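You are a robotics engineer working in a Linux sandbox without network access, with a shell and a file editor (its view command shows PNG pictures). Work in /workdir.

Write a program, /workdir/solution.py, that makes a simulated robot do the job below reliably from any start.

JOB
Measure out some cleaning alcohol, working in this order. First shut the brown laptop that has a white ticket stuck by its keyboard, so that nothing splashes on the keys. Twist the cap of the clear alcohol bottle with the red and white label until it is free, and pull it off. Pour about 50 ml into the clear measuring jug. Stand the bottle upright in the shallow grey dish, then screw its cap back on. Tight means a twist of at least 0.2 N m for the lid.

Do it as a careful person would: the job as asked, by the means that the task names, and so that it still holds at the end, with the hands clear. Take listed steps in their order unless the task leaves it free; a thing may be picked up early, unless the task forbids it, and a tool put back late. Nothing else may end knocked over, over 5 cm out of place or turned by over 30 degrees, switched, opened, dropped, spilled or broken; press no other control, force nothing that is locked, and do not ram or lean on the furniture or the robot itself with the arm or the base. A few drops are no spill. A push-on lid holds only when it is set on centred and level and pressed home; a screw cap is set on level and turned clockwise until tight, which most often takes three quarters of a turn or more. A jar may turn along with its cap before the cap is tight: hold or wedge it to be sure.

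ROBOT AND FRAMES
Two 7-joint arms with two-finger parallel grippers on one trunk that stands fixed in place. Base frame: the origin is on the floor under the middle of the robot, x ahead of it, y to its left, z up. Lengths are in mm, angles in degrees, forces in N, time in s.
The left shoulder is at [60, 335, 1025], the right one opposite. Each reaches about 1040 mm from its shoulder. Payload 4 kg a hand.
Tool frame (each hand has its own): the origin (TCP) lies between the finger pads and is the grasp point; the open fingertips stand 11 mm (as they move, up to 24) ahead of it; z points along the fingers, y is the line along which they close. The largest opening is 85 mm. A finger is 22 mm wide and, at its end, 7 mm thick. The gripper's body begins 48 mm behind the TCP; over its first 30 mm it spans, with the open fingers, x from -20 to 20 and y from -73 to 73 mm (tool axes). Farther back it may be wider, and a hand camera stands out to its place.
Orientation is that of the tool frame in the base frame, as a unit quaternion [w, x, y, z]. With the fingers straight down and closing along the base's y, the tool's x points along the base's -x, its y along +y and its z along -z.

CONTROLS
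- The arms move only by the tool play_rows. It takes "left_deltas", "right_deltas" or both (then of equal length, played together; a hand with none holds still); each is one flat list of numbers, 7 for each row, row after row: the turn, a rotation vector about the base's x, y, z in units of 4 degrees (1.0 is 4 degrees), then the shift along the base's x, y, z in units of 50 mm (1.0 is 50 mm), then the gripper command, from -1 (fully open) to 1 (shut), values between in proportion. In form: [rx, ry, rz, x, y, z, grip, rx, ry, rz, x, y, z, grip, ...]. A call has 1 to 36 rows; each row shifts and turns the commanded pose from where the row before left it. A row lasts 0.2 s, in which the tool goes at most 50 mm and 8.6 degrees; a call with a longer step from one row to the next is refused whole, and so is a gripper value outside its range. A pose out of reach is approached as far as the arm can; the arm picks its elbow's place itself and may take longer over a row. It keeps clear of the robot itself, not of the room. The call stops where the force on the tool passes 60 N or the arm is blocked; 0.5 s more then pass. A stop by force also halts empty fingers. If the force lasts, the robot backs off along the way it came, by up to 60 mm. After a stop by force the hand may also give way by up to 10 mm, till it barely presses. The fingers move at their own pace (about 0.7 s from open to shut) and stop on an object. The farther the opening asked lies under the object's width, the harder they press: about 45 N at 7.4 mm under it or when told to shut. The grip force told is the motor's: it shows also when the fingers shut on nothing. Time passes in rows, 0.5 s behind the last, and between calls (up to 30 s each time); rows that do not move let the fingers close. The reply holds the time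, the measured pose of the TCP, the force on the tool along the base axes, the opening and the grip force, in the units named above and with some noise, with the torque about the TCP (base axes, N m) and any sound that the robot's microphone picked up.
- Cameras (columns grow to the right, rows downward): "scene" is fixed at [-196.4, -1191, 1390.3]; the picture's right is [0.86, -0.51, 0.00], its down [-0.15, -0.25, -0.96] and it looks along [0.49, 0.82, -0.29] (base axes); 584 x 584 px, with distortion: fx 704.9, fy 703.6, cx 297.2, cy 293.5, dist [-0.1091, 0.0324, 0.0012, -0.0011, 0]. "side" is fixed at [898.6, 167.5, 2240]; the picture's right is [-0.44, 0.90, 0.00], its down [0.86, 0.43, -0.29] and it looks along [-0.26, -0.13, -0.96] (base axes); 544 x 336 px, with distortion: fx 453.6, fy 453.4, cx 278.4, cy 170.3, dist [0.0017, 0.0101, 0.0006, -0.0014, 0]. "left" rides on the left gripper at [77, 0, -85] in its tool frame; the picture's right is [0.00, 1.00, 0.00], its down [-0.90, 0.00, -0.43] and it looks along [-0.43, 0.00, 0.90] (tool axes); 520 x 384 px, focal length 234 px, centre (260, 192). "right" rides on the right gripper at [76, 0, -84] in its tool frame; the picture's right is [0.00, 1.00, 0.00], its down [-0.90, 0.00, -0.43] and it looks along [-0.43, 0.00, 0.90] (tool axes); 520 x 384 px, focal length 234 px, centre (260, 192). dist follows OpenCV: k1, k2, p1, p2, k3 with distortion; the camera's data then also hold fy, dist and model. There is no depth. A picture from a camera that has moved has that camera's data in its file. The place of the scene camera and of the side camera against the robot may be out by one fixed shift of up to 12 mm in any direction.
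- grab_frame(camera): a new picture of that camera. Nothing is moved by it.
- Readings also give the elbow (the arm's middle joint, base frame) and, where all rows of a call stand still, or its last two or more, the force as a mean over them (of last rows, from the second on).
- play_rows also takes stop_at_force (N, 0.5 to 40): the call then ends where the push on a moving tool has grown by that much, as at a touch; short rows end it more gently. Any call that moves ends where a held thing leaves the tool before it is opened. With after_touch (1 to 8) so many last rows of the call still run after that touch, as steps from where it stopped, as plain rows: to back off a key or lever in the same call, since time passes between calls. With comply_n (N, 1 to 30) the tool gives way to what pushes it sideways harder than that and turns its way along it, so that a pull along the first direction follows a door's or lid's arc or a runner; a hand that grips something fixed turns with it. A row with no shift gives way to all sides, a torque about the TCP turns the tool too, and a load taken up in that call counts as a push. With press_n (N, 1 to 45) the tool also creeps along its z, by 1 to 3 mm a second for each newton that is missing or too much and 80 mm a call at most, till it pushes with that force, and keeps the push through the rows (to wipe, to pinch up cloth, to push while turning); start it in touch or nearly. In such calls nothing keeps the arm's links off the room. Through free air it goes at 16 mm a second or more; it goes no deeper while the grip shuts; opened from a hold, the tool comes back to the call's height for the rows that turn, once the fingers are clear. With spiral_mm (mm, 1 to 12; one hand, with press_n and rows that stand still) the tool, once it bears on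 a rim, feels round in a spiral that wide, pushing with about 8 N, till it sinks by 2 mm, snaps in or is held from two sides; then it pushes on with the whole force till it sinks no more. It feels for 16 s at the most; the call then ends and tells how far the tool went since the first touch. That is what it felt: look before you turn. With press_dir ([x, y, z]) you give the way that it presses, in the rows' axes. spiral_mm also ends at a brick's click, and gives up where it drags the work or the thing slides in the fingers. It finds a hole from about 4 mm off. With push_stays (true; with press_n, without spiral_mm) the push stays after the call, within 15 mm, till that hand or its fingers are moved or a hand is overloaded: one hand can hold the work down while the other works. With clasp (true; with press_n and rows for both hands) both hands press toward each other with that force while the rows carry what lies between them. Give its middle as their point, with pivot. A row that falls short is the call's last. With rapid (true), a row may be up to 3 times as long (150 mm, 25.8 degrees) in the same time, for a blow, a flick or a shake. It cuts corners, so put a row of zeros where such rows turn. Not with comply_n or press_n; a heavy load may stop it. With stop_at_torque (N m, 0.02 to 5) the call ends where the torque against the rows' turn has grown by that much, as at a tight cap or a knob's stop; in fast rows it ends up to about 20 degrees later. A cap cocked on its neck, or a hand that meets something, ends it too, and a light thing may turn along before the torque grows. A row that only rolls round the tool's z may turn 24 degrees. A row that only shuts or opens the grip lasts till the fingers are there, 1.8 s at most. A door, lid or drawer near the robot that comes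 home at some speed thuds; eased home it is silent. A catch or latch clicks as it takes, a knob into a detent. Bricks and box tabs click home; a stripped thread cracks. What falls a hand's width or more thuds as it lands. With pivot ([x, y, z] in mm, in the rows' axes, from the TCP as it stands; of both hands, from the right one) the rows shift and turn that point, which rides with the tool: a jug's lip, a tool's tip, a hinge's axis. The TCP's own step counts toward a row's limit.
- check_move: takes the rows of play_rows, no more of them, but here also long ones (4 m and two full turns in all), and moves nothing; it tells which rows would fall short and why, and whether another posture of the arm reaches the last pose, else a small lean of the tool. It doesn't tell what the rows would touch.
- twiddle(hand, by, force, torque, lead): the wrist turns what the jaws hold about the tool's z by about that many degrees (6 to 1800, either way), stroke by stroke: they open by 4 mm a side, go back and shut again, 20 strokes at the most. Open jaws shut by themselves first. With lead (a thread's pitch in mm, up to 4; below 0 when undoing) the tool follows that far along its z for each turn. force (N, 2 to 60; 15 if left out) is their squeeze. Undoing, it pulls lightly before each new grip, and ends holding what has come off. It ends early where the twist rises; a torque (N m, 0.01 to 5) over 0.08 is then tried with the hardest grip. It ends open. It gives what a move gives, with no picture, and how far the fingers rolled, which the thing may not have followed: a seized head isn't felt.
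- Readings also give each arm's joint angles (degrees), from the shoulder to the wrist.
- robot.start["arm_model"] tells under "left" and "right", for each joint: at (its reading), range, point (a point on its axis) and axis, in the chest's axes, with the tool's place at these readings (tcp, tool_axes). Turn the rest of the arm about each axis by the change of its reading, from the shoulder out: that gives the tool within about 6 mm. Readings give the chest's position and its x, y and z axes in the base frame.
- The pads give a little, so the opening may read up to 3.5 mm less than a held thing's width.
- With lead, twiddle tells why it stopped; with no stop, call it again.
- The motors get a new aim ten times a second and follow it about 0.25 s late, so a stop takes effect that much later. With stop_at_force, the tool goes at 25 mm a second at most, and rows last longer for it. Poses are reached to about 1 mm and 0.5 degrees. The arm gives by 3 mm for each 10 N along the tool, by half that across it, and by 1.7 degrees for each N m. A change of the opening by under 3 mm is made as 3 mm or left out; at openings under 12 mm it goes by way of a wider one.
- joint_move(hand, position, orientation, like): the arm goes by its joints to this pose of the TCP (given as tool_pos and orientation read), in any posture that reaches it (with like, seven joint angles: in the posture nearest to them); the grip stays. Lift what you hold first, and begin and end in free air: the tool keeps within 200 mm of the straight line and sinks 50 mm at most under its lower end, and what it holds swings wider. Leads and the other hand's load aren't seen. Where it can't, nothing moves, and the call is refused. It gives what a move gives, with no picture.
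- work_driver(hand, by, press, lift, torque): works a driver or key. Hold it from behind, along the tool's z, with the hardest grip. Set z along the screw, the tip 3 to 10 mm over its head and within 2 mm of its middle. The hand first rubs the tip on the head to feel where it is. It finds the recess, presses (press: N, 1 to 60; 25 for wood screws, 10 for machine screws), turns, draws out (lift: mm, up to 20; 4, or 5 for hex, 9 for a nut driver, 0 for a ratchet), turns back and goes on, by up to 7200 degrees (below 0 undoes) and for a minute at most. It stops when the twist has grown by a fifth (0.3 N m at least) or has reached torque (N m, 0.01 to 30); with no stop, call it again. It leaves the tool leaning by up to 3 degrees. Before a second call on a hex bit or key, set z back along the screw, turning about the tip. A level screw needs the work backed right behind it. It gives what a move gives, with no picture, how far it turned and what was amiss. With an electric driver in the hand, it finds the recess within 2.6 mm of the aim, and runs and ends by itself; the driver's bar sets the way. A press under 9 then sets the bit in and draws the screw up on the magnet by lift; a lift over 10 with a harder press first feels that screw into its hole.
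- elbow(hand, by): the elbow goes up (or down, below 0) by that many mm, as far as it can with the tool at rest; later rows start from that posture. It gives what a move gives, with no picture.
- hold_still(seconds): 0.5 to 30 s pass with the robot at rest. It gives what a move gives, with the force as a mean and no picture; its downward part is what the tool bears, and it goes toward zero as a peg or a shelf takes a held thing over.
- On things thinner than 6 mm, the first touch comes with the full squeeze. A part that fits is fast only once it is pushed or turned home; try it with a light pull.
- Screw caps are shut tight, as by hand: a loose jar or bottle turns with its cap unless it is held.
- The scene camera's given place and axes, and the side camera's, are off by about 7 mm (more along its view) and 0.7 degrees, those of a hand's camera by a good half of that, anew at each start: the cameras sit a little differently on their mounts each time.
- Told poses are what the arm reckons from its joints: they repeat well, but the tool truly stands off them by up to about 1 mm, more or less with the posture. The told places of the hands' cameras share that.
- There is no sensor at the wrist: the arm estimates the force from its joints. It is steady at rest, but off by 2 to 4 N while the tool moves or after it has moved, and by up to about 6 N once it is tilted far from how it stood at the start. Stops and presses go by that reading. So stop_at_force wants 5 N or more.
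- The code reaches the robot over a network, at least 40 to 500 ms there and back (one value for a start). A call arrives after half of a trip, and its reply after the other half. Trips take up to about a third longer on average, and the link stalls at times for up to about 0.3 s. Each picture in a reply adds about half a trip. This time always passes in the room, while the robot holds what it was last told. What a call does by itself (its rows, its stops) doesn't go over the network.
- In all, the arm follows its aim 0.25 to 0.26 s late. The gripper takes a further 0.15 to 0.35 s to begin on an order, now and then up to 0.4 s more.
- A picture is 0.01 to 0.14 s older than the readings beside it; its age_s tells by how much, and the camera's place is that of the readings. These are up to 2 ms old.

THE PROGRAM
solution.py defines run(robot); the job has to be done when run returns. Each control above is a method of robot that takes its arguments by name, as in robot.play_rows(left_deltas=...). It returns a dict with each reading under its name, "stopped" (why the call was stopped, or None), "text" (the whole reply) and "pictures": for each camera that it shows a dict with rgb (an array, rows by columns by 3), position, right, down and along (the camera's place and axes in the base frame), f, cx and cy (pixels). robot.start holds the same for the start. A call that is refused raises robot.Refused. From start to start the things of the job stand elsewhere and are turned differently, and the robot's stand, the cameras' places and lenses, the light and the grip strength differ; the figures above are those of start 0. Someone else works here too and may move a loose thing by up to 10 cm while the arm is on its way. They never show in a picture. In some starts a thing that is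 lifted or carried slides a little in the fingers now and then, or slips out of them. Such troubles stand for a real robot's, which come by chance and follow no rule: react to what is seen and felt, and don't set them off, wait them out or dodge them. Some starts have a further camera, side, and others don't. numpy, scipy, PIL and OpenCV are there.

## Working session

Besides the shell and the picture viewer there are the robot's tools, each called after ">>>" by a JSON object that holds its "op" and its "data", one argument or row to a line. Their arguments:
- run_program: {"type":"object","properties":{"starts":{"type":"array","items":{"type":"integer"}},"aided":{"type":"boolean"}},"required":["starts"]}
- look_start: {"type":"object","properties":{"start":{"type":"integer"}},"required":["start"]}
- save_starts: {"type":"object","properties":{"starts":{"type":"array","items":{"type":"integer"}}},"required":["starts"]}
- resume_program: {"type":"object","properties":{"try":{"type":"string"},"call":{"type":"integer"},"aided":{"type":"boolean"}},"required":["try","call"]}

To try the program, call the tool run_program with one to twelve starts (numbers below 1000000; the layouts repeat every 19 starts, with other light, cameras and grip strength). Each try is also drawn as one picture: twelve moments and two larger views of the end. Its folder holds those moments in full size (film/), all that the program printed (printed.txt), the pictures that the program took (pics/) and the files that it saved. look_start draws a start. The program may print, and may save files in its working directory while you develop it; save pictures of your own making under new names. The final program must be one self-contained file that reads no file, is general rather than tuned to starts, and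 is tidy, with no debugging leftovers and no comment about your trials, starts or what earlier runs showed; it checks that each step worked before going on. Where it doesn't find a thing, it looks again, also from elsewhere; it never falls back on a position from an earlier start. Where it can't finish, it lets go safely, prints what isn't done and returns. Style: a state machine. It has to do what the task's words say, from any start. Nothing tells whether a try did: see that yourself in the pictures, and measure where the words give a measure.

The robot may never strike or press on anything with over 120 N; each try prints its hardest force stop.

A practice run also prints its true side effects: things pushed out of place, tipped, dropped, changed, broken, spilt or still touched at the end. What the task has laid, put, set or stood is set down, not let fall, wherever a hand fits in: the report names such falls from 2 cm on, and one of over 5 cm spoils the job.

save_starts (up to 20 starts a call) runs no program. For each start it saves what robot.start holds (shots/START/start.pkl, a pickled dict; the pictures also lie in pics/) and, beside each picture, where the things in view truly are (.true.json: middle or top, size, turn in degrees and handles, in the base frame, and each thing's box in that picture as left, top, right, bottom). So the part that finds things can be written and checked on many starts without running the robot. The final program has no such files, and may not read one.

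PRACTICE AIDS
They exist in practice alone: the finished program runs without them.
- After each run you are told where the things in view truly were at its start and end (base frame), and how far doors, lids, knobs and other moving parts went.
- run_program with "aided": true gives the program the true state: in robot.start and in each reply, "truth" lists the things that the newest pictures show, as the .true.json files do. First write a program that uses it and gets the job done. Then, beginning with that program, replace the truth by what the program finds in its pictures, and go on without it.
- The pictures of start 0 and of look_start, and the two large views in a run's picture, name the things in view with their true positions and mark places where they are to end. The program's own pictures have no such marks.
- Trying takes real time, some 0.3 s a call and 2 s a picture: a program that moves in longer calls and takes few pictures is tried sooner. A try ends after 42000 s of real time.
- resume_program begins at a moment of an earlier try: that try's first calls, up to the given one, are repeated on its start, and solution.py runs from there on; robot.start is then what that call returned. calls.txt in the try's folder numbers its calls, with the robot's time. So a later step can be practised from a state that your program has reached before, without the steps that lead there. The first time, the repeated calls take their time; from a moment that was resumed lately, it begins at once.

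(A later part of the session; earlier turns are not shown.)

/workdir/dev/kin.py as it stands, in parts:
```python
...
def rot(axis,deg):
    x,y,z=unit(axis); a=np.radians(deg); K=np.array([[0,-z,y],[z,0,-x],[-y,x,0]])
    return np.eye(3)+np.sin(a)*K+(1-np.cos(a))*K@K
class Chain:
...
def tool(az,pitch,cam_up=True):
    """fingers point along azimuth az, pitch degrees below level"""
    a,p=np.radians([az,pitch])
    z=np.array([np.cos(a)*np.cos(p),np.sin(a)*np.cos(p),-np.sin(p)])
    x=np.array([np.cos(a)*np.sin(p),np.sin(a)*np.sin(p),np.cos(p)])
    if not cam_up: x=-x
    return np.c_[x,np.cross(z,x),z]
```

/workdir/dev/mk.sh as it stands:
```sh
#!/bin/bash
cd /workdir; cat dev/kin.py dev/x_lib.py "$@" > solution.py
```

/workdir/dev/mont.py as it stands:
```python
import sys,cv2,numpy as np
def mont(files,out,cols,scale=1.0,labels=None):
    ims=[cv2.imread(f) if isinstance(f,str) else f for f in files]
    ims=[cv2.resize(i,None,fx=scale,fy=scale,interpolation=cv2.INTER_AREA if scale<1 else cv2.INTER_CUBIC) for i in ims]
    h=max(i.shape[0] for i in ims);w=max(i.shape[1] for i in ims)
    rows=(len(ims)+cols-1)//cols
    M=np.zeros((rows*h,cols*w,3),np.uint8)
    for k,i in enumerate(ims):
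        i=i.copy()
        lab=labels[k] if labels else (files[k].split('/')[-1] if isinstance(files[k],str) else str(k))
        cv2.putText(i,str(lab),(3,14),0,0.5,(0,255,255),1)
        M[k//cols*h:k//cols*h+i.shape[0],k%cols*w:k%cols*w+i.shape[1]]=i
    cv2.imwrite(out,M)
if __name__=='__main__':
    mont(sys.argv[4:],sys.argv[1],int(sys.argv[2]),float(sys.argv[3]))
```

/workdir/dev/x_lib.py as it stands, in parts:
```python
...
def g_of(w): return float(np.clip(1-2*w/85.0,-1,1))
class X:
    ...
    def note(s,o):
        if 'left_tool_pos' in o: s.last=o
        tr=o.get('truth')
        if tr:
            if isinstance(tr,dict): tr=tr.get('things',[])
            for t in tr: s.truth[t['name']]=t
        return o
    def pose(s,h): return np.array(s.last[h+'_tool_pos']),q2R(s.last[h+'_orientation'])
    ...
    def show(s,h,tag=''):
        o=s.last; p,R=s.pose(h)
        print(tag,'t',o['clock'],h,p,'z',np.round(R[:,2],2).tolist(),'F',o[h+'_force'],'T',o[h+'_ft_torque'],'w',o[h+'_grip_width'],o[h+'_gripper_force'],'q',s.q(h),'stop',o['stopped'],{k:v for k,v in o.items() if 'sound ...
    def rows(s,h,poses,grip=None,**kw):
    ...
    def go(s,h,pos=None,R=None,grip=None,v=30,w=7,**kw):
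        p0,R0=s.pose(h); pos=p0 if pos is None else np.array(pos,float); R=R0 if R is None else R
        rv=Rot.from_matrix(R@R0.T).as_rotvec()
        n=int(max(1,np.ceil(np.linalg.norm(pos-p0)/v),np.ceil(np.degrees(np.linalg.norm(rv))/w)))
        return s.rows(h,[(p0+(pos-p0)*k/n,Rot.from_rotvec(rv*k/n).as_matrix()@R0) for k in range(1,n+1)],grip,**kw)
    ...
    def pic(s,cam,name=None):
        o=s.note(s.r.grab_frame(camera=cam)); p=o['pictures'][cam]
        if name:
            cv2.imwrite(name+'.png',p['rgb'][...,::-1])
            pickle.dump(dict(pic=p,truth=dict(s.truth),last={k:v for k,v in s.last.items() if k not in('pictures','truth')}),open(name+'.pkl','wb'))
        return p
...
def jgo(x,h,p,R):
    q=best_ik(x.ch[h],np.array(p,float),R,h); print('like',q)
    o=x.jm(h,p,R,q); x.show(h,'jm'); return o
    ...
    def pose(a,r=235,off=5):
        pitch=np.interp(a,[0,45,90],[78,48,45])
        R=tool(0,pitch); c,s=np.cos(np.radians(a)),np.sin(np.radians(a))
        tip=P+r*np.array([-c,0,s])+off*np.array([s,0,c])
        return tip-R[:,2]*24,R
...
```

>>> {"op": "run_program", "data": {
  "starts": [4],
  "aided": true
}}

```text
start 4: the program ran to its end; ended at 64 s after 31 calls; force stops 0; side effects: alcohol bottle is still touched; picture: runs/003_start4/film.png
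truly, at the start (base frame, mm): ticketed laptop lid middle [809.0, 194.0, 914.0], turned to 70.0 degrees (shut 0.0, open 112.0); alcohol bottle middle [562.0, -100.0, 844.0], turned -54.0 degrees; measuring jug middle [564.0, -447.0, 832.0], turned -144.0 degrees; parts dish middle [750.0, -170.0, 766.0], turned 90.0 degrees; lid middle [562.0, -100.0, 923.0], turned -54.0 degrees
truly, at the end (base frame, mm): ticketed laptop lid middle [718.0, 192.0, 786.0], turned to -0.0 degrees (shut 0.0, open 112.0); alcohol bottle middle [562.0, -100.0, 844.0], turned -54.0 degrees; measuring jug middle [564.0, -447.0, 832.0], turned -144.0 degrees; parts dish middle [750.0, -170.0, 766.0], turned 90.0 degrees; lid middle [562.0, -101.0, 924.0], turned -54.0 degrees; ticketed laptop middle [720.0, 192.0, 770.0], turned -89.0 degrees; charger lead middle [799.0, -350.0, 763.0]; mains lead middle [902.0, -270.0, 772.0]
truly, parts that move: ticketed laptop lid turns from 0 (shut) to 112 (open) degrees: 70 at the start, -0 to 70 on the way, -0 at the end; ticketed laptop power button slides from 0 (shut) to 2 (open) mm: -0 at the start, -0 to -0 on the way, -0 at the end; ticketed laptop test button slides from 0 (shut) to 2 (open) mm: -0 at the start, -0 to -0 on the way, -0 at the end; right desk top drawer slides from 0 (shut) to 430 (open) mm: 0 at the start, 0 to 0 on the way, 0 at the end; right desk second drawer slides from 0 (shut) to 430 (open) mm: 0 at the start, 0 to 0 on the way, 0 at the end
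aptop lid': {'name': 'ticketed laptop lid', 'centre': [718.0, 192.0, 786.0], 'handles': [[586.0, 189.0, 786.0]], 'moves': 'turns', 'axis': [-0.02, 1.0, 0.0], 'pivot': [855.0, 195.0, 786.0], 'now': -0.0, 'shut_open': [0.0, 112.0]}, 'alcohol bottle': {'name': 'alcohol bottle', 'centre': [562.0, -100.0, 844.0], 'size': [64.0, 64.0, 168.0], 'yaw': -54.0, 'tilt': 0, 'foot_top_z': [760.0, 928.0]}, 'measuring jug': {'name': 'measuring jug', 'centre': [564.0, -447.0, 832.0], 'size': [173.0, 120.0, 145.0], 'yaw': -144.0, 'tilt': 0, 'foot_top_z': [760.0, 905.0], 'handles': [[499.0, -494.0, 840.0]]}, 'parts dish': {'name': 'parts dish', 'centre': [750.0, -170.0, 766.0], 'size': [130.0, 90.0, 12.0], 'yaw': 90.0, 'tilt': 0, 'foot_top_z': [760.0, 772.0]}, 'lid': {'name': 'lid', 'centre': [562.0, -101.0, 924.0], 'size': [30.0, 30.0, 16.0], 'yaw': -54.0, 'tilt': 0, 'foot_top_z': [916.0, 932.0]}, 'ticketed laptop power button': {'name': 'ticketed laptop power button', 'centre': [822.0, 348.0, 781.0], 'handles': [[822.0, 348.0, 782.0]], 'moves': 'slides', 'axis': [0.0, 0.0, -1.0], 'now': -0.0, 'shut_open': [0.0, 2.0]}, 'ticketed laptop': {'name': 'ticketed laptop', 'centre': [720.0, 192.0, 770.0], 'size': [385.0, 285.0, 20.0], 'yaw': -89.0, 'tilt': 0, 'foot_top_z': [760.0, 780.0]}, 'ticketed laptop test button': {'name': 'ticketed laptop test button', 'centre': [829.0, 41.0, 781.0], 'handles': [[829.0, 41.0, 782.0]], 'moves': 'slides', 'axis': [0.0, 0.0, -1.0], 'now': -0.0, 'shut_open': [0.0, 2.0]}, 'right desk top drawer': {'name': 'right desk top drawer', 'centre': [653.0, 400.0, 649.0], 'handles': [[411.0, 400.0, 675.0]], 'moves': 'slides', 'axis': [-1.0, 0.0, 0.0], 'now': 0.0, 'shut_open': [0.0, 430.0]}, 'computer mouse': {'name': 'computer mouse', 'centre': [638.0, 649.0, 777.0], 'size':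 [62.0, 110.0, 35.0], 'yaw': -80.0, 'tilt': 0, 'foot_top_z': [760.0, 795.0]}, 'right desk second drawer': {'name': 'right desk second drawer', 'centre': [647.0, 400.0, 502.0], 'handles': [[411.0, 400.0, 536.0]], 'moves': 'slides', 'axis': [-1.0, 0.0, 0.0], 'now': 0.0, 'shut_open': [0.0, 430.0]}, 'charger lead': {'name': 'charger lead', 'centre': [799.0, -350.0, 763.0], 'corners': [[757.0, -269.0, 762.0], [696.0, -373.0, 762.0], [790.0, -450.0, 774.0], [972.0, -413.0, 764.0]], 'top_z': 774.0}, 'mains lead': {'name': 'mains lead', 'centre': [902.0, -270.0, 772.0], 'corners': [[879.0, -165.0, 771.0], [782.0, -203.0, 775.0], [910.0, -450.0, 774.0], [973.0, -391.0, 771.0]], 'top_z': 778.0}}
```

```bash
cd /workdir; R=runs/003_start4; cut -c1-260 $R/printed.txt | grep -v "^chest\|^right_\|^left_" | head -50; python3 dev/mont.py view/a.png 3 1 $R/lid0.png $R/lid1.png $R/s_grip.png $R/l_pre.png $R/l_at.png $R/l_grip.png
```

```text
like [ 10.3  26.6   3.1  69.5   6.7  39.6 -11.5]
jm t 7.4 left [ 773.9  254.6 1148.1] z [0.71, 0.0, -0.71] F [-1.3, 2.4, 4.5] T [-0.39, 0.39, -0.03] w 85.2 0.0 q [ 10.5  26.6   3.3  69.6   6.9  39.5 -12. ] stop None {}
behind t 10.8 left [ 833.   254.7 1058.7] z [0.71, -0.0, -0.7] F [-1.2, 1.7, 5.4] T [-0.37, 0.49, -0.02] w 0.0 25.5 q [  9.3  37.2   3.3  68.1   6.2  29.8 -11.3] stop None {}
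a70 t 14.3 left [ 762.4  255.  1040.6] z [0.7, 0.0, -0.71] F [5.1, 2.2, 6.3] T [-0.34, 0.2, -0.04] w 0.0 24.1 q [ 12.7  29.1   6.3  85.4   8.1  21.8 -15. ] stop None {}
66.6
a55 t 16.6 left [ 707.9  253.9 1009.7] z [0.68, -0.0, -0.74] F [1.6, 1.8, 13.1] T [-0.34, 0.41, -0.08] w 0.0 23.9 q [ 15.4  25.1   8.4  97.4   9.2  15.7 -17.2] stop None {}
53.4
a40 t 19.7 left [666.6 254.6 962.2] z [0.64, 0.0, -0.77] F [4.1, 0.8, 10.7] T [-0.36, 0.16, 0.04] w 0.0 24.2 q [ 18.8  25.1  11.6 106.4  10.1   9.7 -19.5] stop None {}
38.9
a20 t 22.7 left [627.3 255.9 892. ] z [0.43, -0.01, -0.9] F [5.8, 2.1, 8.5] T [-0.36, 0.02, -0.14] w 0.0 24.1 q [ 11.1  30.2   2.6 103.4   6.3  21.2 -14.3] stop None {}
18.4
a6 t 25.1 left [614.4 255.7 838.2] z [0.27, 0.0, -0.96] F [5.1, 0.9, 8.5] T [-0.37, 0.05, 0.06] w 0.0 23.5 q [  9.   37.4   0.3  97.6   4.5  29.7 -12.3] stop None {}
5.2
press t 28.1 left [613.  255.3 816.2] z [0.26, 0.0, -0.97] F [0.2, 2.0, 4.2] T [-0.38, 0.33, -0.06] w 0.0 24.1 q [  9.3  39.6   0.6  98.6   4.5  26.9 -12.6] stop stopped in row 11 (left hand): the force on the tool changed by as much as was asked; the commande
-0.0 bout the tool's z of: [240.0, -220.0]
stopped in row 11 (left hand): the force on the tool changed by as much as was asked; the commanded pose now lies on the row's line, as far along as the tool got
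-0.0
like [ -0.1  35.6  -7.8 114.6  81.1 -62.7 -29.8]
jm t 40.7 left [ 534.5    2.6 1016.3] z [0.25, -0.93, -0.26] F [-3.2, -2.9, -0.9] T [-0.02, -0.2, 0.47] w 85.2 0.0 q [ -0.3  35.5  -8.1 114.9  80.8 -62.3 -29.8] stop None {}
pre t 42.9 left [534.9   2.4 866.2] z [0.25, -0.93, -0.26] F [-4.0, -1.8, 3.3] T [0.57, -0.18, 0.56] w 85.2 0.0 q [ -0.4  57.1  -8.1 114.3  73.9 -65.8  -6.5] stop None {}
at t 46.3 left [561.5 -99.7 838.1] z [0.24, -0.94, -0.26] F [-5.3, -5.4, 0.0] T [0.21, -0.37, 0.75] w 85.2 0.0 q [ 10.1  63.1 -11.8 103.4  64.4 -59.3  -8.2] stop None {}
w70 t 50.1 left [ 562.  -100.1  838.4] z [0.25, -0.93, -0.26] F [-4.4, -4.6, 0.9] T [0.36, -0.3, 0.62] w 70.4 0.0 q [ 10.2  63.  -11.9 103.8  63.4 -59.2  -7.7] stop None {}
w66 t 53.2 left [ 562.1 -100.3  837.8] z [0.25, -0.93, -0.26] F [-4.9, -2.7, 0.9] T [0.19, -0.36, 0.64] w 66.4 0.1 q [ 10.4  62.9 -11.8 103.9  63.1 -59.1  -7.1] stop None {}
w63 t 56.4 left [ 562.2 -100.1  838.7] z [0.24, -0.93, -0.26] F [-3.6, -1.8, -0.4] T [0.02, -0.33, 0.52] w 63.2 0.1 q [ 10.1  63.  -11.9 103.3  64.3 -59.2  -8.3] stop None {}
w60 t 59.5 left [561.8 -99.5 837.6] z [0.25, -0.93, -0.26] F [-3.1, -2.0, 1.9] T [0.22, -0.3, 0.68] w 62.0 5.4 q [ 10.1  63.1 -11.9 103.9  63.4 -59.3  -7.4] stop None {}
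w57 t 62.7 left [ 561.7 -100.   837.8] z [0.25, -0.93, -0.26] F [-4.9, -0.5, 0.6] T [0.14, -0.28, 0.69] w 61.2 13.7 q [ 10.3  62.8 -11.9 103.9  63.3 -59.   -7.4] stop None {}
{'ticketed laptop lid': {'name': 'ticketed laptop lid', 'centre': [718.0, 192.0, 786.0], 'handles': [[586.0, 189.0, 786.0]], 'moves': 'turns', 'axis': [-0.02, 1.0, 0.0], 'pivot': [855.0, 195.0, 786.0], 'now': -0.0, 'shut_open': [0.0, 112.0]}, 'alcohol bottle':
```

View /workdir/view/a.png

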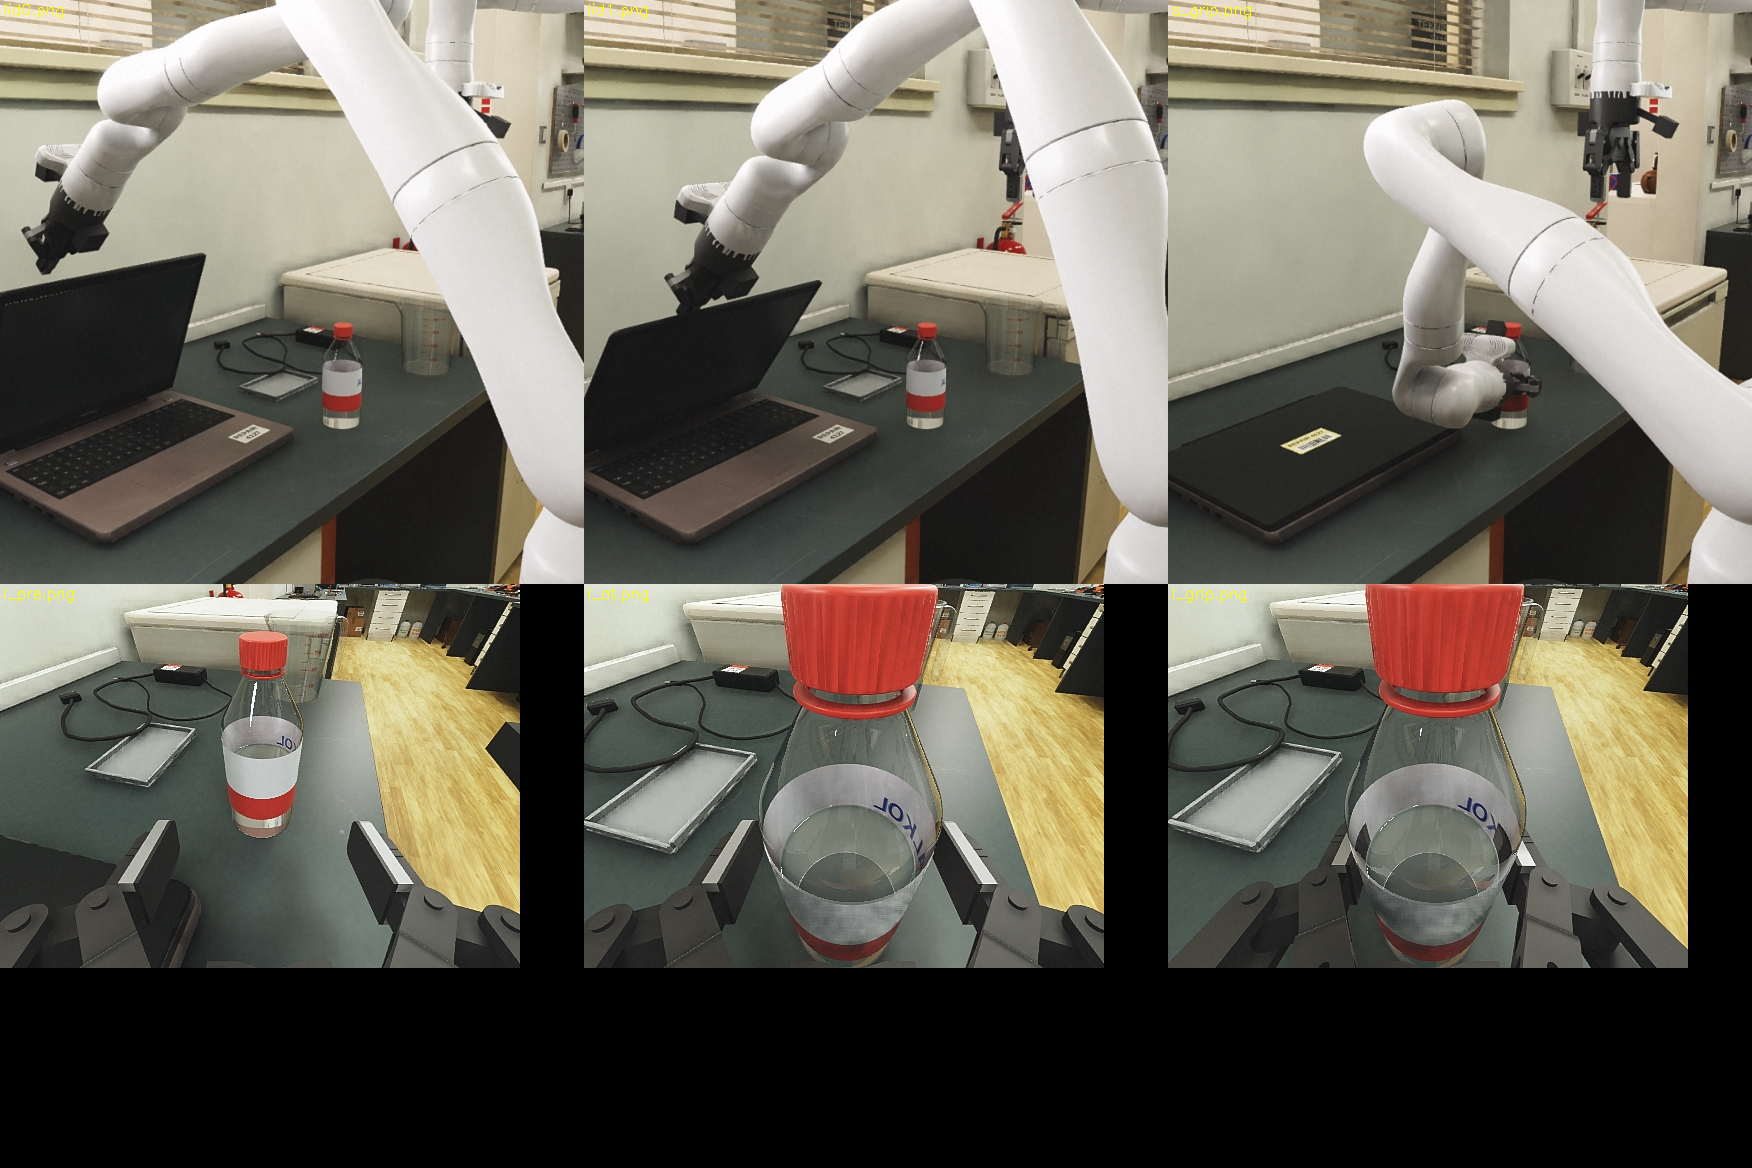

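```bash
cd /workdir; R=runs/003_start4; python3 -c "
import cv2,numpy as np
a=cv2.imread('$R/l_grip.png')[:,150:400]; b=cv2.imread('$R/l_pre.png')[30:270,190:340]
a=cv2.resize(a,None,fx=2.6,fy=2.6,interpolation=cv2.INTER_CUBIC); b=cv2.resize(b,(int(150*a.shape[0]/240),a.shape[0]),interpolation=cv2.INTER_CUBIC)
cv2.imwrite('view/a.png',np.hstack([a,b]))"; cat $R/calls.txt | tail -12
```

```text
20 48.6 s play_rows
21 50.1 s hold_still
22 51.8 s play_rows
23 53.2 s hold_still
24 54.9 s play_rows
25 56.4 s hold_still
26 58.1 s play_rows
27 59.5 s hold_still
28 61.2 s play_rows
29 62.7 s hold_still
30 63.1 s grab_frame
31 63.8 s grab_frame
```

View /workdir/view/a.png

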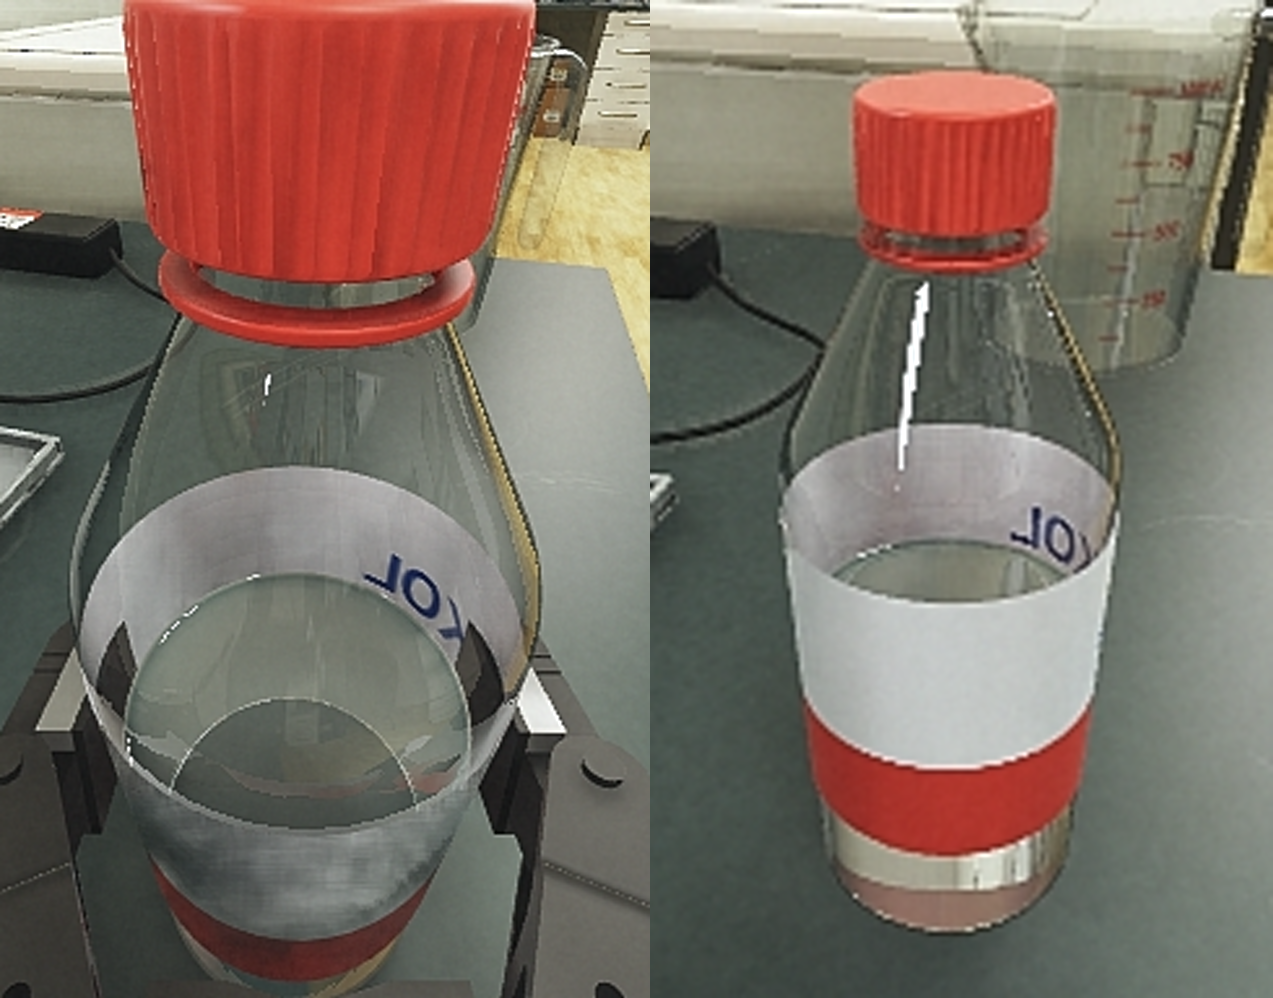

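```bash
cd /workdir; cat >> dev/x_lib.py <<'E'
def cap_pose(c,az,pitch=50):
    """c: centre of the cap's underside"""
    R=tool(az,pitch); return c-R[:,2]*22.5+R[:,0]*11,R
def tr(x,n): 
    t=x.truth[n]; return n,t['centre'],t.get('yaw'),t.get('tilt')
E
cat > dev/x1.py <<'E'
def run(robot):
    x=X(robot)
    x.ch={h:Chain(pickle.load(open('/workdir/shots/4/start.pkl','rb'))['arm_model'][h],np.array([0,0,1024.8])) for h in('left','right')} if 'arm_model' not in robot.start else x.ch
    print(robot.start.keys())
    x.note(robot.hold_still(seconds=0.5))
    x.go('left',None,None,grip=g_of(52)); x.show('left','grip')
    c=np.array([562,-100.5,916.])
    p,R=cap_pose(c,-15)
    jgo(x,'right',p-R[:,2]*60+[0,0,60],R)
    x.pic('right','r_pre')
    x.go('right',p-R[:,2]*40,R,grip=g_of(50)); x.go('right',p,R,v=10); x.show('right','at')
    x.pic('right','r_at'); x.pic('left','l_at'); x.pic('scene','s_at')
    for k in range(5):
        x.go('right',None,None,grip=g_of(22)); x.show('right','shut')
        for a0 in (-15,0,30):
            a1={-15:0,0:30,30:75}[a0]
            x.rows('right',[cap_pose(c+[0,0,(a+15)/360*3],a) for a in np.arange(a0+5,a1+.1,5)]); x.show('right','turn%d'%a1); print(tr(x,'lid'),tr(x,'alcohol bottle'),x.last['left_ft_torque'])
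        c=c+[0,0,0.75]
        x.pic('left','l_t%d'%k)
        F0=x.last['right_force']
        x.go('right',x.pose('right')[0]+[0,0,8],v=1,stop_at_force=8); x.show('right','pull'); print(tr(x,'lid'),tr(x,'alcohol bottle'))
        if not x.last['stopped']: break
        x.go('right',*cap_pose(c,75)); x.go('right',None,None,grip=g_of(42))
        x.rows('right',[cap_pose(c,a) for a in np.arange(75-7.5,-15.1,-7.5)])
    x.pic('left','l_end'); x.pic('right','r_end')
E
dev/mk.sh dev/x1.py
```

```text
(no output)
```

>>> {"op": "resume_program", "data": {
  "try": "003_start4",
  "call": 29,
  "aided": true
}}

```text
start 4: the program ran to its end; ended at 155 s after 44 calls; force stops 0; side effects: alcohol bottle is still touched; alcohol bottle/cap is still touched; picture: runs/004_start4/film.png
truly, at the start (base frame, mm): ticketed laptop lid middle [809.0, 194.0, 914.0], turned to 70.0 degrees (shut 0.0, open 112.0); alcohol bottle middle [562.0, -100.0, 844.0], turned -54.0 degrees; measuring jug middle [564.0, -447.0, 832.0], turned -144.0 degrees; parts dish middle [750.0, -170.0, 766.0], turned 90.0 degrees; lid middle [562.0, -100.0, 923.0], turned -54.0 degrees
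truly, at the end (base frame, mm): ticketed laptop lid middle [718.0, 192.0, 786.0], turned to -0.0 degrees (shut 0.0, open 112.0); alcohol bottle middle [564.0, -102.0, 853.0], turned -54.0 degrees; measuring jug middle [564.0, -447.0, 832.0], turned -144.0 degrees; parts dish middle [750.0, -170.0, 766.0], turned 90.0 degrees; lid middle [563.0, -101.0, 942.0], turned -55.0 degrees; ticketed laptop middle [720.0, 192.0, 770.0], turned -89.0 degrees; charger lead middle [799.0, -350.0, 763.0]; mains lead middle [902.0, -270.0, 772.0]
truly, parts that move: ticketed laptop lid turns from 0 (shut) to 112 (open) degrees: 70 at the start, -0 to 70 on the way, -0 at the end; ticketed laptop power button slides from 0 (shut) to 2 (open) mm: -0 at the start, -0 to -0 on the way, -0 at the end; ticketed laptop test button slides from 0 (shut) to 2 (open) mm: -0 at the start, -0 to -0 on the way, -0 at the end; right desk top drawer slides from 0 (shut) to 430 (open) mm: 0 at the start, 0 to 0 on the way, 0 at the end; right desk second drawer slides from 0 (shut) to 430 (open) mm: 0 at the start, 0 to 0 on the way, 0 at the end
2  25.4 -99.7] stop None {}
('lid', [562.0, -101.0, 931.0], 140.0, 0) ('alcohol bottle', [563.0, -102.0, 849.0], -54.0, 0) [0.13, -0.28, 0.66]
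turn30 t 128.6 right [ 556.5 -103.5  942. ] z [0.56, 0.32, -0.77] F [1.6, -1.1, 2.3] T [0.32, -0.15, 0.12] w 29.6 20.0 q [ 21.8  20.3   0.9 119.6  94.5  -6.2 -87.6] stop None {}
('lid', [562.0, -101.0, 931.0], 170.0, 1) ('alcohol bottle', [563.0, -101.0, 849.0], -54.0, 1) [0.04, -0.4, 0.54]
turn75 t 131.4 right [ 560.6 -107.2  942.1] z [0.17, 0.62, -0.77] F [0.2, 0.2, 2.8] T [0.18, -0.13, -0.32] w 29.6 20.7 q [  6.7  30.5   4.1 100.8 124.  -50.1 -70.4] stop None {}
('lid', [562.0, -101.0, 931.0], -145.0, 0) ('alcohol bottle', [563.0, -101.0, 848.0], -54.0, 0) [0.56, -0.27, 0.55]
pull t 135.2 right [ 560.8 -106.5  947.1] z [0.17, 0.61, -0.77] F [-1.6, -4.2, -2.0] T [0.33, -0.13, -0.09] w 29.6 20.6 q [  7.3  29.9   4.5 100.4 124.7 -50.3 -71.6] stop stopped in row 8 (right hand): the force on the tool changed by as much as was asked; the commanded pose now lies on the row's line, as far along as the tool got {}
('lid', [563.0, -101.0, 936.0], -145.0, 1) ('alcohol bottle', [564.0, -101.0, 853.0], -54.0, 1)
shut t 143.6 right [556.5 -99.3 942.9] z [0.62, -0.17, -0.76] F [-1.5, -2.5, 0.6] T [0.62, -0.43, 0.26] w 29.2 20.2 q [  41.3   27.    -1.9  107.4   61.5   39.3 -105.5] stop None {}
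turn0 t 145.1 right [ 555.4 -100.9  942.7] z [0.65, -0.0, -0.76] F [0.5, -0.8, 1.1] T [0.25, -0.02, 0.17] w 29.2 20.5 q [  36.8   22.9   -1.1  115.    71.9   25.1 -100.6] stop None {}
('lid', [562.0, -101.0, 935.0], -130.0, 1) ('alcohol bottle', [563.0, -102.0, 852.0], -54.0, 1) [0.41, -0.38, 0.86]
turn30 t 147.3 right [ 557.2 -103.3  942.9] z [0.56, 0.33, -0.76] F [-1.2, -2.4, 1.6] T [0.31, -0.21, 0.18] w 29.2 20.5 q [  2.5  22.4 -24.  119.   85.3   3.3 -75.8] stop None {}
('lid', [563.0, -100.0, 935.0], -100.0, 1) ('alcohol bottle', [564.0, -101.0, 852.0], -54.0, 1) [0.4, -0.36, 0.79]
turn75 t 150.3 right [ 560.5 -106.8  943.3] z [0.16, 0.61, -0.77] F [0.2, -2.7, 1.0] T [0.32, -0.25, -0.1] w 29.2 20.0 q [-37.3  64.6 -87.3  98.8  51.8  46.2  21.6] stop None {}
('lid', [562.0, -101.0, 935.0], -55.0, 1) ('alcohol bottle', [564.0, -102.0, 853.0], -54.0, 1) [0.52, -0.43, 0.62]
pull t 153.6 right [ 560.9 -106.5  951. ] z [0.16, 0.61, -0.78] F [0.9, -1.9, 0.7] T [0.34, 0.17, 0.16] w 29.2 20.0 q [-37.2  64.  -87.8  98.1  51.   47.1  21.9] stop None {}
('lid', [563.0, -101.0, 943.0], -55.0, 1) ('alcohol bottle', [564.0, -102.0, 853.0], -54.0, 1)
```

```bash
cd /workdir; R=runs/004_start4; cat $R/printed.txt | sed 's/stop None {}//; s/the force on the tool.*//; s/alcohol bottle/B/; s/q \[.*\] //' | cut -c1-150 | head -42; python3 dev/mont.py view/a.png 3 1 $R/r_pre.png $R/r_at.png $R/l_at.png $R/l_t1.png $R/l_end.png $R/r_end.png
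```

```text
dict_keys(['stopped', 'text', 'clock', 'left_tool_pos', 'left_orientation', 'left_force', 'left_mean force', 'left_ft_torque', 'left_grip_width', 'lef
grip t 65.4 left [561.9 -99.6 837.5] z [0.25, -0.93, -0.26] F [-3.1, -1.8, 1.3] T [0.27, -0.14, 0.4] w 60.4 30.3 
like [ 37.5  16.9 -12.9 101.   50.5  54.7 -91.9]
jm t 78.7 right [ 518.9  -89.7 1046.7] z [0.62, -0.17, -0.76] F [-1.5, -0.4, 0.2] T [0.17, -0.42, 0.04] w 85.2 0.1 
at t 82.8 right [556.5 -99.2 940.8] z [0.62, -0.16, -0.77] F [-1.1, -0.5, -1.4] T [0.04, -0.35, 0.14] w 50.4 0.0 
shut t 87.4 right [556.2 -99.1 940.8] z [0.62, -0.16, -0.77] F [-1.6, -0.8, -1.6] T [0.06, -0.43, 0.19] w 29.6 26.2 
turn0 t 89.4 right [ 555.9 -100.6  941. ] z [0.64, -0.01, -0.76] F [0.4, -1.1, 3.4] T [0.18, -0.15, -0.26] w 29.6 26.9 
('lid', [562.0, -101.0, 924.0], -40.0, 0) ('B', [563.0, -101.0, 844.0], -54.0, 0) [-0.09, -0.35, 0.82]
turn30 t 91.8 right [ 556.7 -103.4  941.4] z [0.56, 0.33, -0.76] F [0.3, -1.2, 6.9] T [0.15, -0.01, -0.09] w 29.6 26.3 
('lid', [562.0, -100.0, 924.0], -9.0, 0) ('B', [563.0, -100.0, 844.0], -54.0, 0) [0.13, -0.35, 0.45]
turn75 t 94.5 right [ 560.1 -106.4  941.7] z [0.16, 0.62, -0.76] F [-0.2, -1.8, 8.0] T [0.33, -0.2, -0.2] w 29.6 26.6 
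('lid', [562.0, -101.0, 925.0], 36.0, 0) ('B', [562.0, -101.0, 844.0], -54.0, 0) [0.48, -0.18, 0.43]
pull t 98.2 right [ 561.  -106.2  944.7] z [0.16, 0.62, -0.77] F [-1.8, -2.9, -2.1] T [0.5, -0.17, -0.16] w 29.6 26.3 stop stopped in row 8 (right han
('lid', [563.0, -101.0, 927.0], 36.0, 0) ('B', [563.0, -101.0, 847.0], -54.0, 0)
shut t 106.0 right [556.1 -99.1 941. ] z [0.62, -0.16, -0.77] F [-1.1, -1.1, -0.4] T [0.25, -0.3, 0.2] w 29.2 22.9 
turn0 t 107.6 right [ 555.3 -100.8  941.4] z [0.64, -0.0, -0.76] F [-0.9, -2.1, -0.3] T [0.21, -0.42, -0.07] w 29.2 22.8 
('lid', [562.0, -101.0, 927.0], 50.0, 0) ('B', [562.0, -101.0, 846.0], -54.0, 0) [0.29, -0.28, 0.62]
turn30 t 109.9 right [ 556.7 -103.7  941.1] z [0.55, 0.32, -0.77] F [-0.6, -3.6, 4.2] T [0.24, -0.01, 0.12] w 29.2 22.2 
('lid', [563.0, -101.0, 927.0], 81.0, 0) ('B', [563.0, -101.0, 846.0], -54.0, 0) [0.02, -0.3, 0.46]
turn75 t 112.8 right [ 561.2 -106.2  941.5] z [0.17, 0.62, -0.77] F [-0.5, -4.1, 4.1] T [0.12, 0.23, 0.0] w 29.2 22.8 
('lid', [563.0, -100.0, 927.0], 125.0, 0) ('B', [563.0, -101.0, 846.0], -54.0, 0) [0.24, -0.26, 0.57]
pull t 116.2 right [ 561.  -106.   945.5] z [0.17, 0.62, -0.77] F [-1.1, -2.1, -1.8] T [0.12, -0.01, -0.05] w 29.2 23.2 stop stopped in row 8 (right h
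('lid', [563.0, -100.0, 931.0], 125.0, 1) ('B', [563.0, -101.0, 849.0], -54.0, 1)
shut t 124.9 right [556.4 -98.9 941.9] z [0.62, -0.16, -0.77] F [1.0, 0.1, -1.7] T [0.11, -0.26, -0.03] w 29.6 20.4 
turn0 t 126.4 right [ 555.7 -101.2  942.3] z [0.64, -0.0, -0.77] F [1.5, 0.4, -2.2] T [0.16, -0.5, -0.01] w 29.6 20.5 
('lid', [562.0, -101.0, 931.0], 140.0, 0) ('B', [563.0, -102.0, 849.0], -54.0, 0) [0.13, -0.28, 0.66]
turn30 t 128.6 right [ 556.5 -103.5  942. ] z [0.56, 0.32, -0.77] F [1.6, -1.1, 2.3] T [0.32, -0.15, 0.12] w 29.6 20.0 
('lid', [562.0, -101.0, 931.0], 170.0, 1) ('B', [563.0, -101.0, 849.0], -54.0, 1) [0.04, -0.4, 0.54]
turn75 t 131.4 right [ 560.6 -107.2  942.1] z [0.17, 0.62, -0.77] F [0.2, 0.2, 2.8] T [0.18, -0.13, -0.32] w 29.6 20.7 
('lid', [562.0, -101.0, 931.0], -145.0, 0) ('B', [563.0, -101.0, 848.0], -54.0, 0) [0.56, -0.27, 0.55]
pull t 135.2 right [ 560.8 -106.5  947.1] z [0.17, 0.61, -0.77] F [-1.6, -4.2, -2.0] T [0.33, -0.13, -0.09] w 29.6 20.6 stop stopped in row 8 (right h
('lid', [563.0, -101.0, 936.0], -145.0, 1) ('B', [564.0, -101.0, 853.0], -54.0, 1)
shut t 143.6 right [556.5 -99.3 942.9] z [0.62, -0.17, -0.76] F [-1.5, -2.5, 0.6] T [0.62, -0.43, 0.26] w 29.2 20.2 
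turn0 t 145.1 right [ 555.4 -100.9  942.7] z [0.65, -0.0, -0.76] F [0.5, -0.8, 1.1] T [0.25, -0.02, 0.17] w 29.2 20.5 
('lid', [562.0, -101.0, 935.0], -130.0, 1) ('B', [563.0, -102.0, 852.0], -54.0, 1) [0.41, -0.38, 0.86]
turn30 t 147.3 right [ 557.2 -103.3  942.9] z [0.56, 0.33, -0.76] F [-1.2, -2.4, 1.6] T [0.31, -0.21, 0.18] w 29.2 20.5 
('lid', [563.0, -100.0, 935.0], -100.0, 1) ('B', [564.0, -101.0, 852.0], -54.0, 1) [0.4, -0.36, 0.79]
turn75 t 150.3 right [ 560.5 -106.8  943.3] z [0.16, 0.61, -0.77] F [0.2, -2.7, 1.0] T [0.32, -0.25, -0.1] w 29.2 20.0 
('lid', [562.0, -101.0, 935.0], -55.0, 1) ('B', [564.0, -102.0, 853.0], -54.0, 1) [0.52, -0.43, 0.62]
pull t 153.6 right [ 560.9 -106.5  951. ] z [0.16, 0.61, -0.78] F [0.9, -1.9, 0.7] T [0.34, 0.17, 0.16] w 29.2 20.0 
('lid', [563.0, -101.0, 943.0], -55.0, 1) ('B', [564.0, -102.0, 853.0], -54.0, 1)
```

View /workdir/view/a.png

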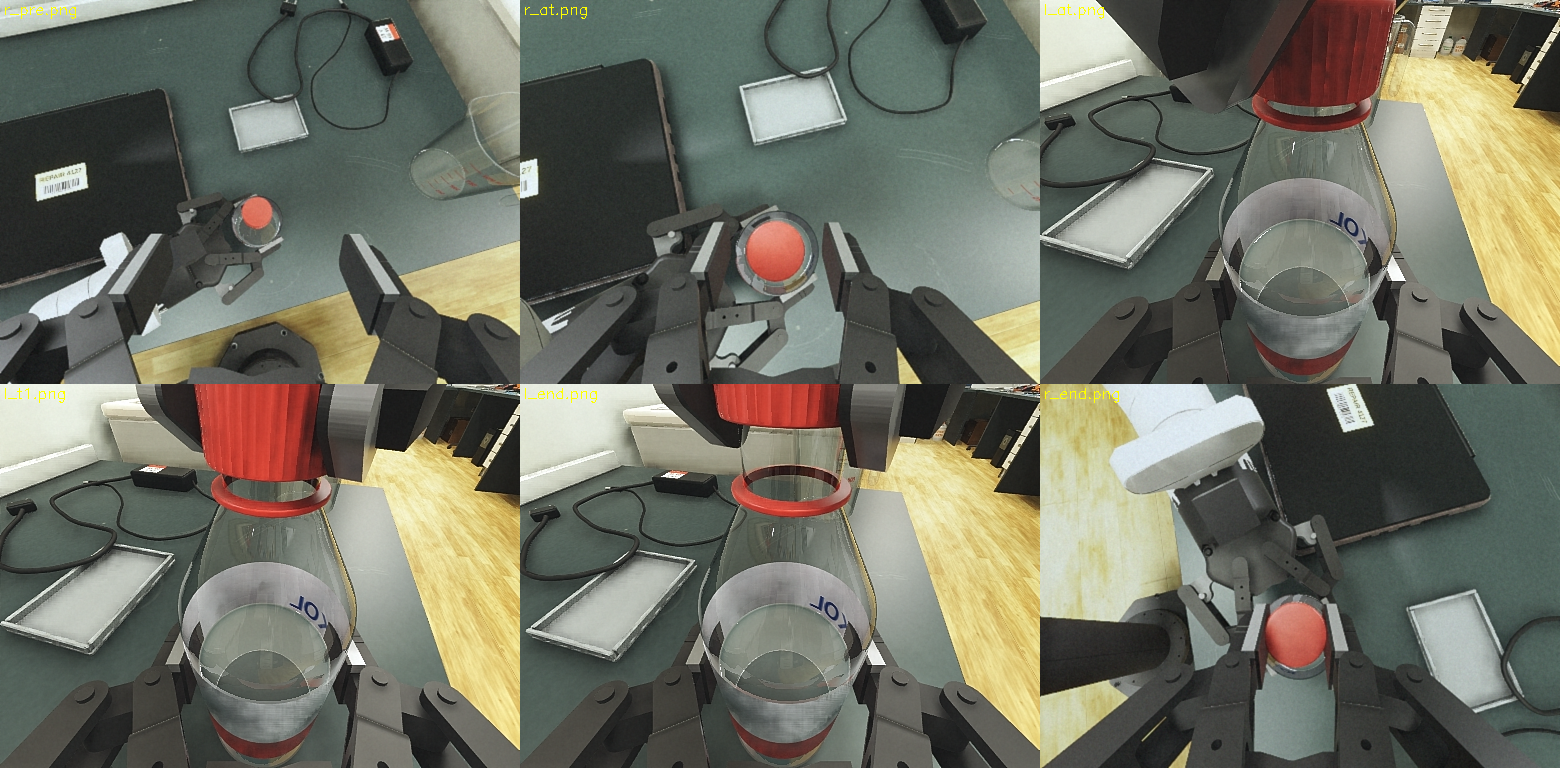

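```bash
cd /workdir; tail -3 runs/004_start4/calls.txt; cat >> dev/x_lib.py <<'E'
def pour_pose(lip,az,th,side,L=90,phi=15):
    a=np.array([np.cos(np.radians(az)),np.sin(np.radians(az)),0]); d=side*np.array([-a[1],a[0],0])
    Q=rot(np.cross([0,0,1],d),th); b=Q@[0,0,1]
    return lip-Q@d*12-b*L, Q@tool(az,phi)
E
cat > dev/x1.py <<'E'
def run(robot):
    x=X(robot); x.grip={'left':g_of(52),'right':g_of(22)}
    x.show('left'); x.show('right')
    x.go('right',x.pose('right')[0]+[0,0,25],v=5); x.pic('left','l_off'); x.pic('right','r_off')
    x.go('right',x.pose('right')[0]+[0,0,120])
    jgo(x,'right',[370,-500,1080],tool(15,30))
    x.go('left',x.pose('left')[0]+[0,0,100],v=15); x.pic('left','l_up')
    J=np.array([564,-447,905.]); az=-57; side=-1
    d=side*np.array([-np.sin(np.radians(az)),np.cos(np.radians(az)),0])
    lip=J-20*d+[0,0,80]
    def P(th): return pour_pose(lip+[0,0,np.interp(th,[0,60],[115,0])],az,th,side)
    x.go('left',*P(0),v=20,w=3); x.show('left','over'); x.pic('left','l_0'); x.pic('right','r_0')
    def weigh(tag,n=2,sec=4):
        out=[]
        for k in range(n):
            o=x.note(robot.hold_still(seconds=sec)); out.append(o['left_mean force'][2])
        print(tag,out,[l for l in o['text'].split('\n') if ':' not in l or 'sound' in l or 'hear' in l])
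    weigh('up',4)
    th=0
    for t in (40,60,66,70,73,76,79,82):
        o=x.rows('left',[P(a) for a in np.linspace(th,t,int(np.ceil((t-th)/3))+1)[1:]]); th=t
        print([k for k in o if not k.startswith(('left_','right_','chest'))], tr(x,'alcohol bottle'))
        x.pic('left','l_%d'%t); x.pic('right','r_%d'%t)
        weigh('th %d'%t)
        x.pic('left','l_%db'%t)
    x.rows('left',[P(a) for a in np.linspace(th,0,25)[1:]]); weigh('up',4)
    x.pic('left','l_done'); x.pic('right','r_done'); print(x.truth['measuring jug'])
E
dev/mk.sh dev/x1.py
```

```text
71 153.6 s play_rows
72 154.1 s grab_frame
73 154.8 s grab_frame
```

>>> {"op": "resume_program", "data": {
  "try": "004_start4",
  "call": 71,
  "aided": true
}}

```text
start 4: the program crashed; ended at 159 s after 5 calls; force stops 0; side effects: alcohol bottle is still touched; alcohol bottle/cap is still touched; picture: runs/005_start4/film.png
truly, at the start (base frame, mm): ticketed laptop lid middle [809.0, 194.0, 914.0], turned to 70.0 degrees (shut 0.0, open 112.0); alcohol bottle middle [562.0, -100.0, 844.0], turned -54.0 degrees; measuring jug middle [564.0, -447.0, 832.0], turned -144.0 degrees; parts dish middle [750.0, -170.0, 766.0], turned 90.0 degrees; lid middle [562.0, -100.0, 923.0], turned -54.0 degrees
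truly, at the end (base frame, mm): ticketed laptop lid middle [718.0, 192.0, 786.0], turned to -0.0 degrees (shut 0.0, open 112.0); alcohol bottle middle [564.0, -101.0, 851.0], turned -55.0 degrees; measuring jug middle [564.0, -447.0, 832.0], turned -144.0 degrees; parts dish middle [750.0, -170.0, 766.0], turned 90.0 degrees; lid middle [562.0, -101.0, 1086.0], turned -55.0 degrees; ticketed laptop middle [720.0, 192.0, 770.0], turned -89.0 degrees; charger lead middle [799.0, -350.0, 763.0]; mains lead middle [902.0, -270.0, 772.0]
truly, parts that move: ticketed laptop lid turns from 0 (shut) to 112 (open) degrees: 70 at the start, -0 to 70 on the way, -0 at the end
 t 152.7 left [ 563.1 -100.   844.8] z [0.25, -0.93, -0.25] F [-5.1, -4.3, -1.9] T [0.29, -0.25, 0.8] w 60.4 29.9 q [  9.8  62.4 -12.3 103.7  64.1 -58.9  -8.1] stop None {}
 t 152.7 right [ 560.7 -105.7  950. ] z [0.17, 0.61, -0.77] F [0.0, -1.5, 0.7] T [0.11, 0.04, -0.07] w 29.2 19.7 q [-37.3  63.5 -87.1  98.7  50.7  45.8  21.9] stop None {}
like [-62.    1.2  16.5 130.9 114.9 -73.  -50.8]
Traceback (most recent call last):
  File "solution.py", line 134, in run
    jgo(x,'right',[370,-500,1080],tool(15,30))
    ~~~^^^^^^^^^^^^^^^^^^^^^^^^^^^^^^^^^^^^^^^
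  File "solution.py", line 101, in jgo
    o=x.jm(h,p,R,q); x.show(h,'jm'); return o
  File "solution.py", line 78, in jm
    return s.note(s.r.joint_move(hand=h,position=[float(v) for v in pos],orientation=R2q(R),**kw))
                  ~~~~~~~~~~~~~~^^^^^^^^^^^^^^^^^^^^^^^^^^^^^^^^^^^^^^^^^^^^^^^^^^^^^^^^^^^^^^^^^
Refused: it found no way there; nothing moved
```

```bash
cd /workdir; sed -i "s/jgo(x,'right',\[370,-500,1080\],tool(15,30))/x.go('right',[430,-620,1090],tool(20,45),v=25,w=4); x.show('right')/" dev/x1.py; dev/mk.sh dev/x1.py
```

```text
(no output)
```

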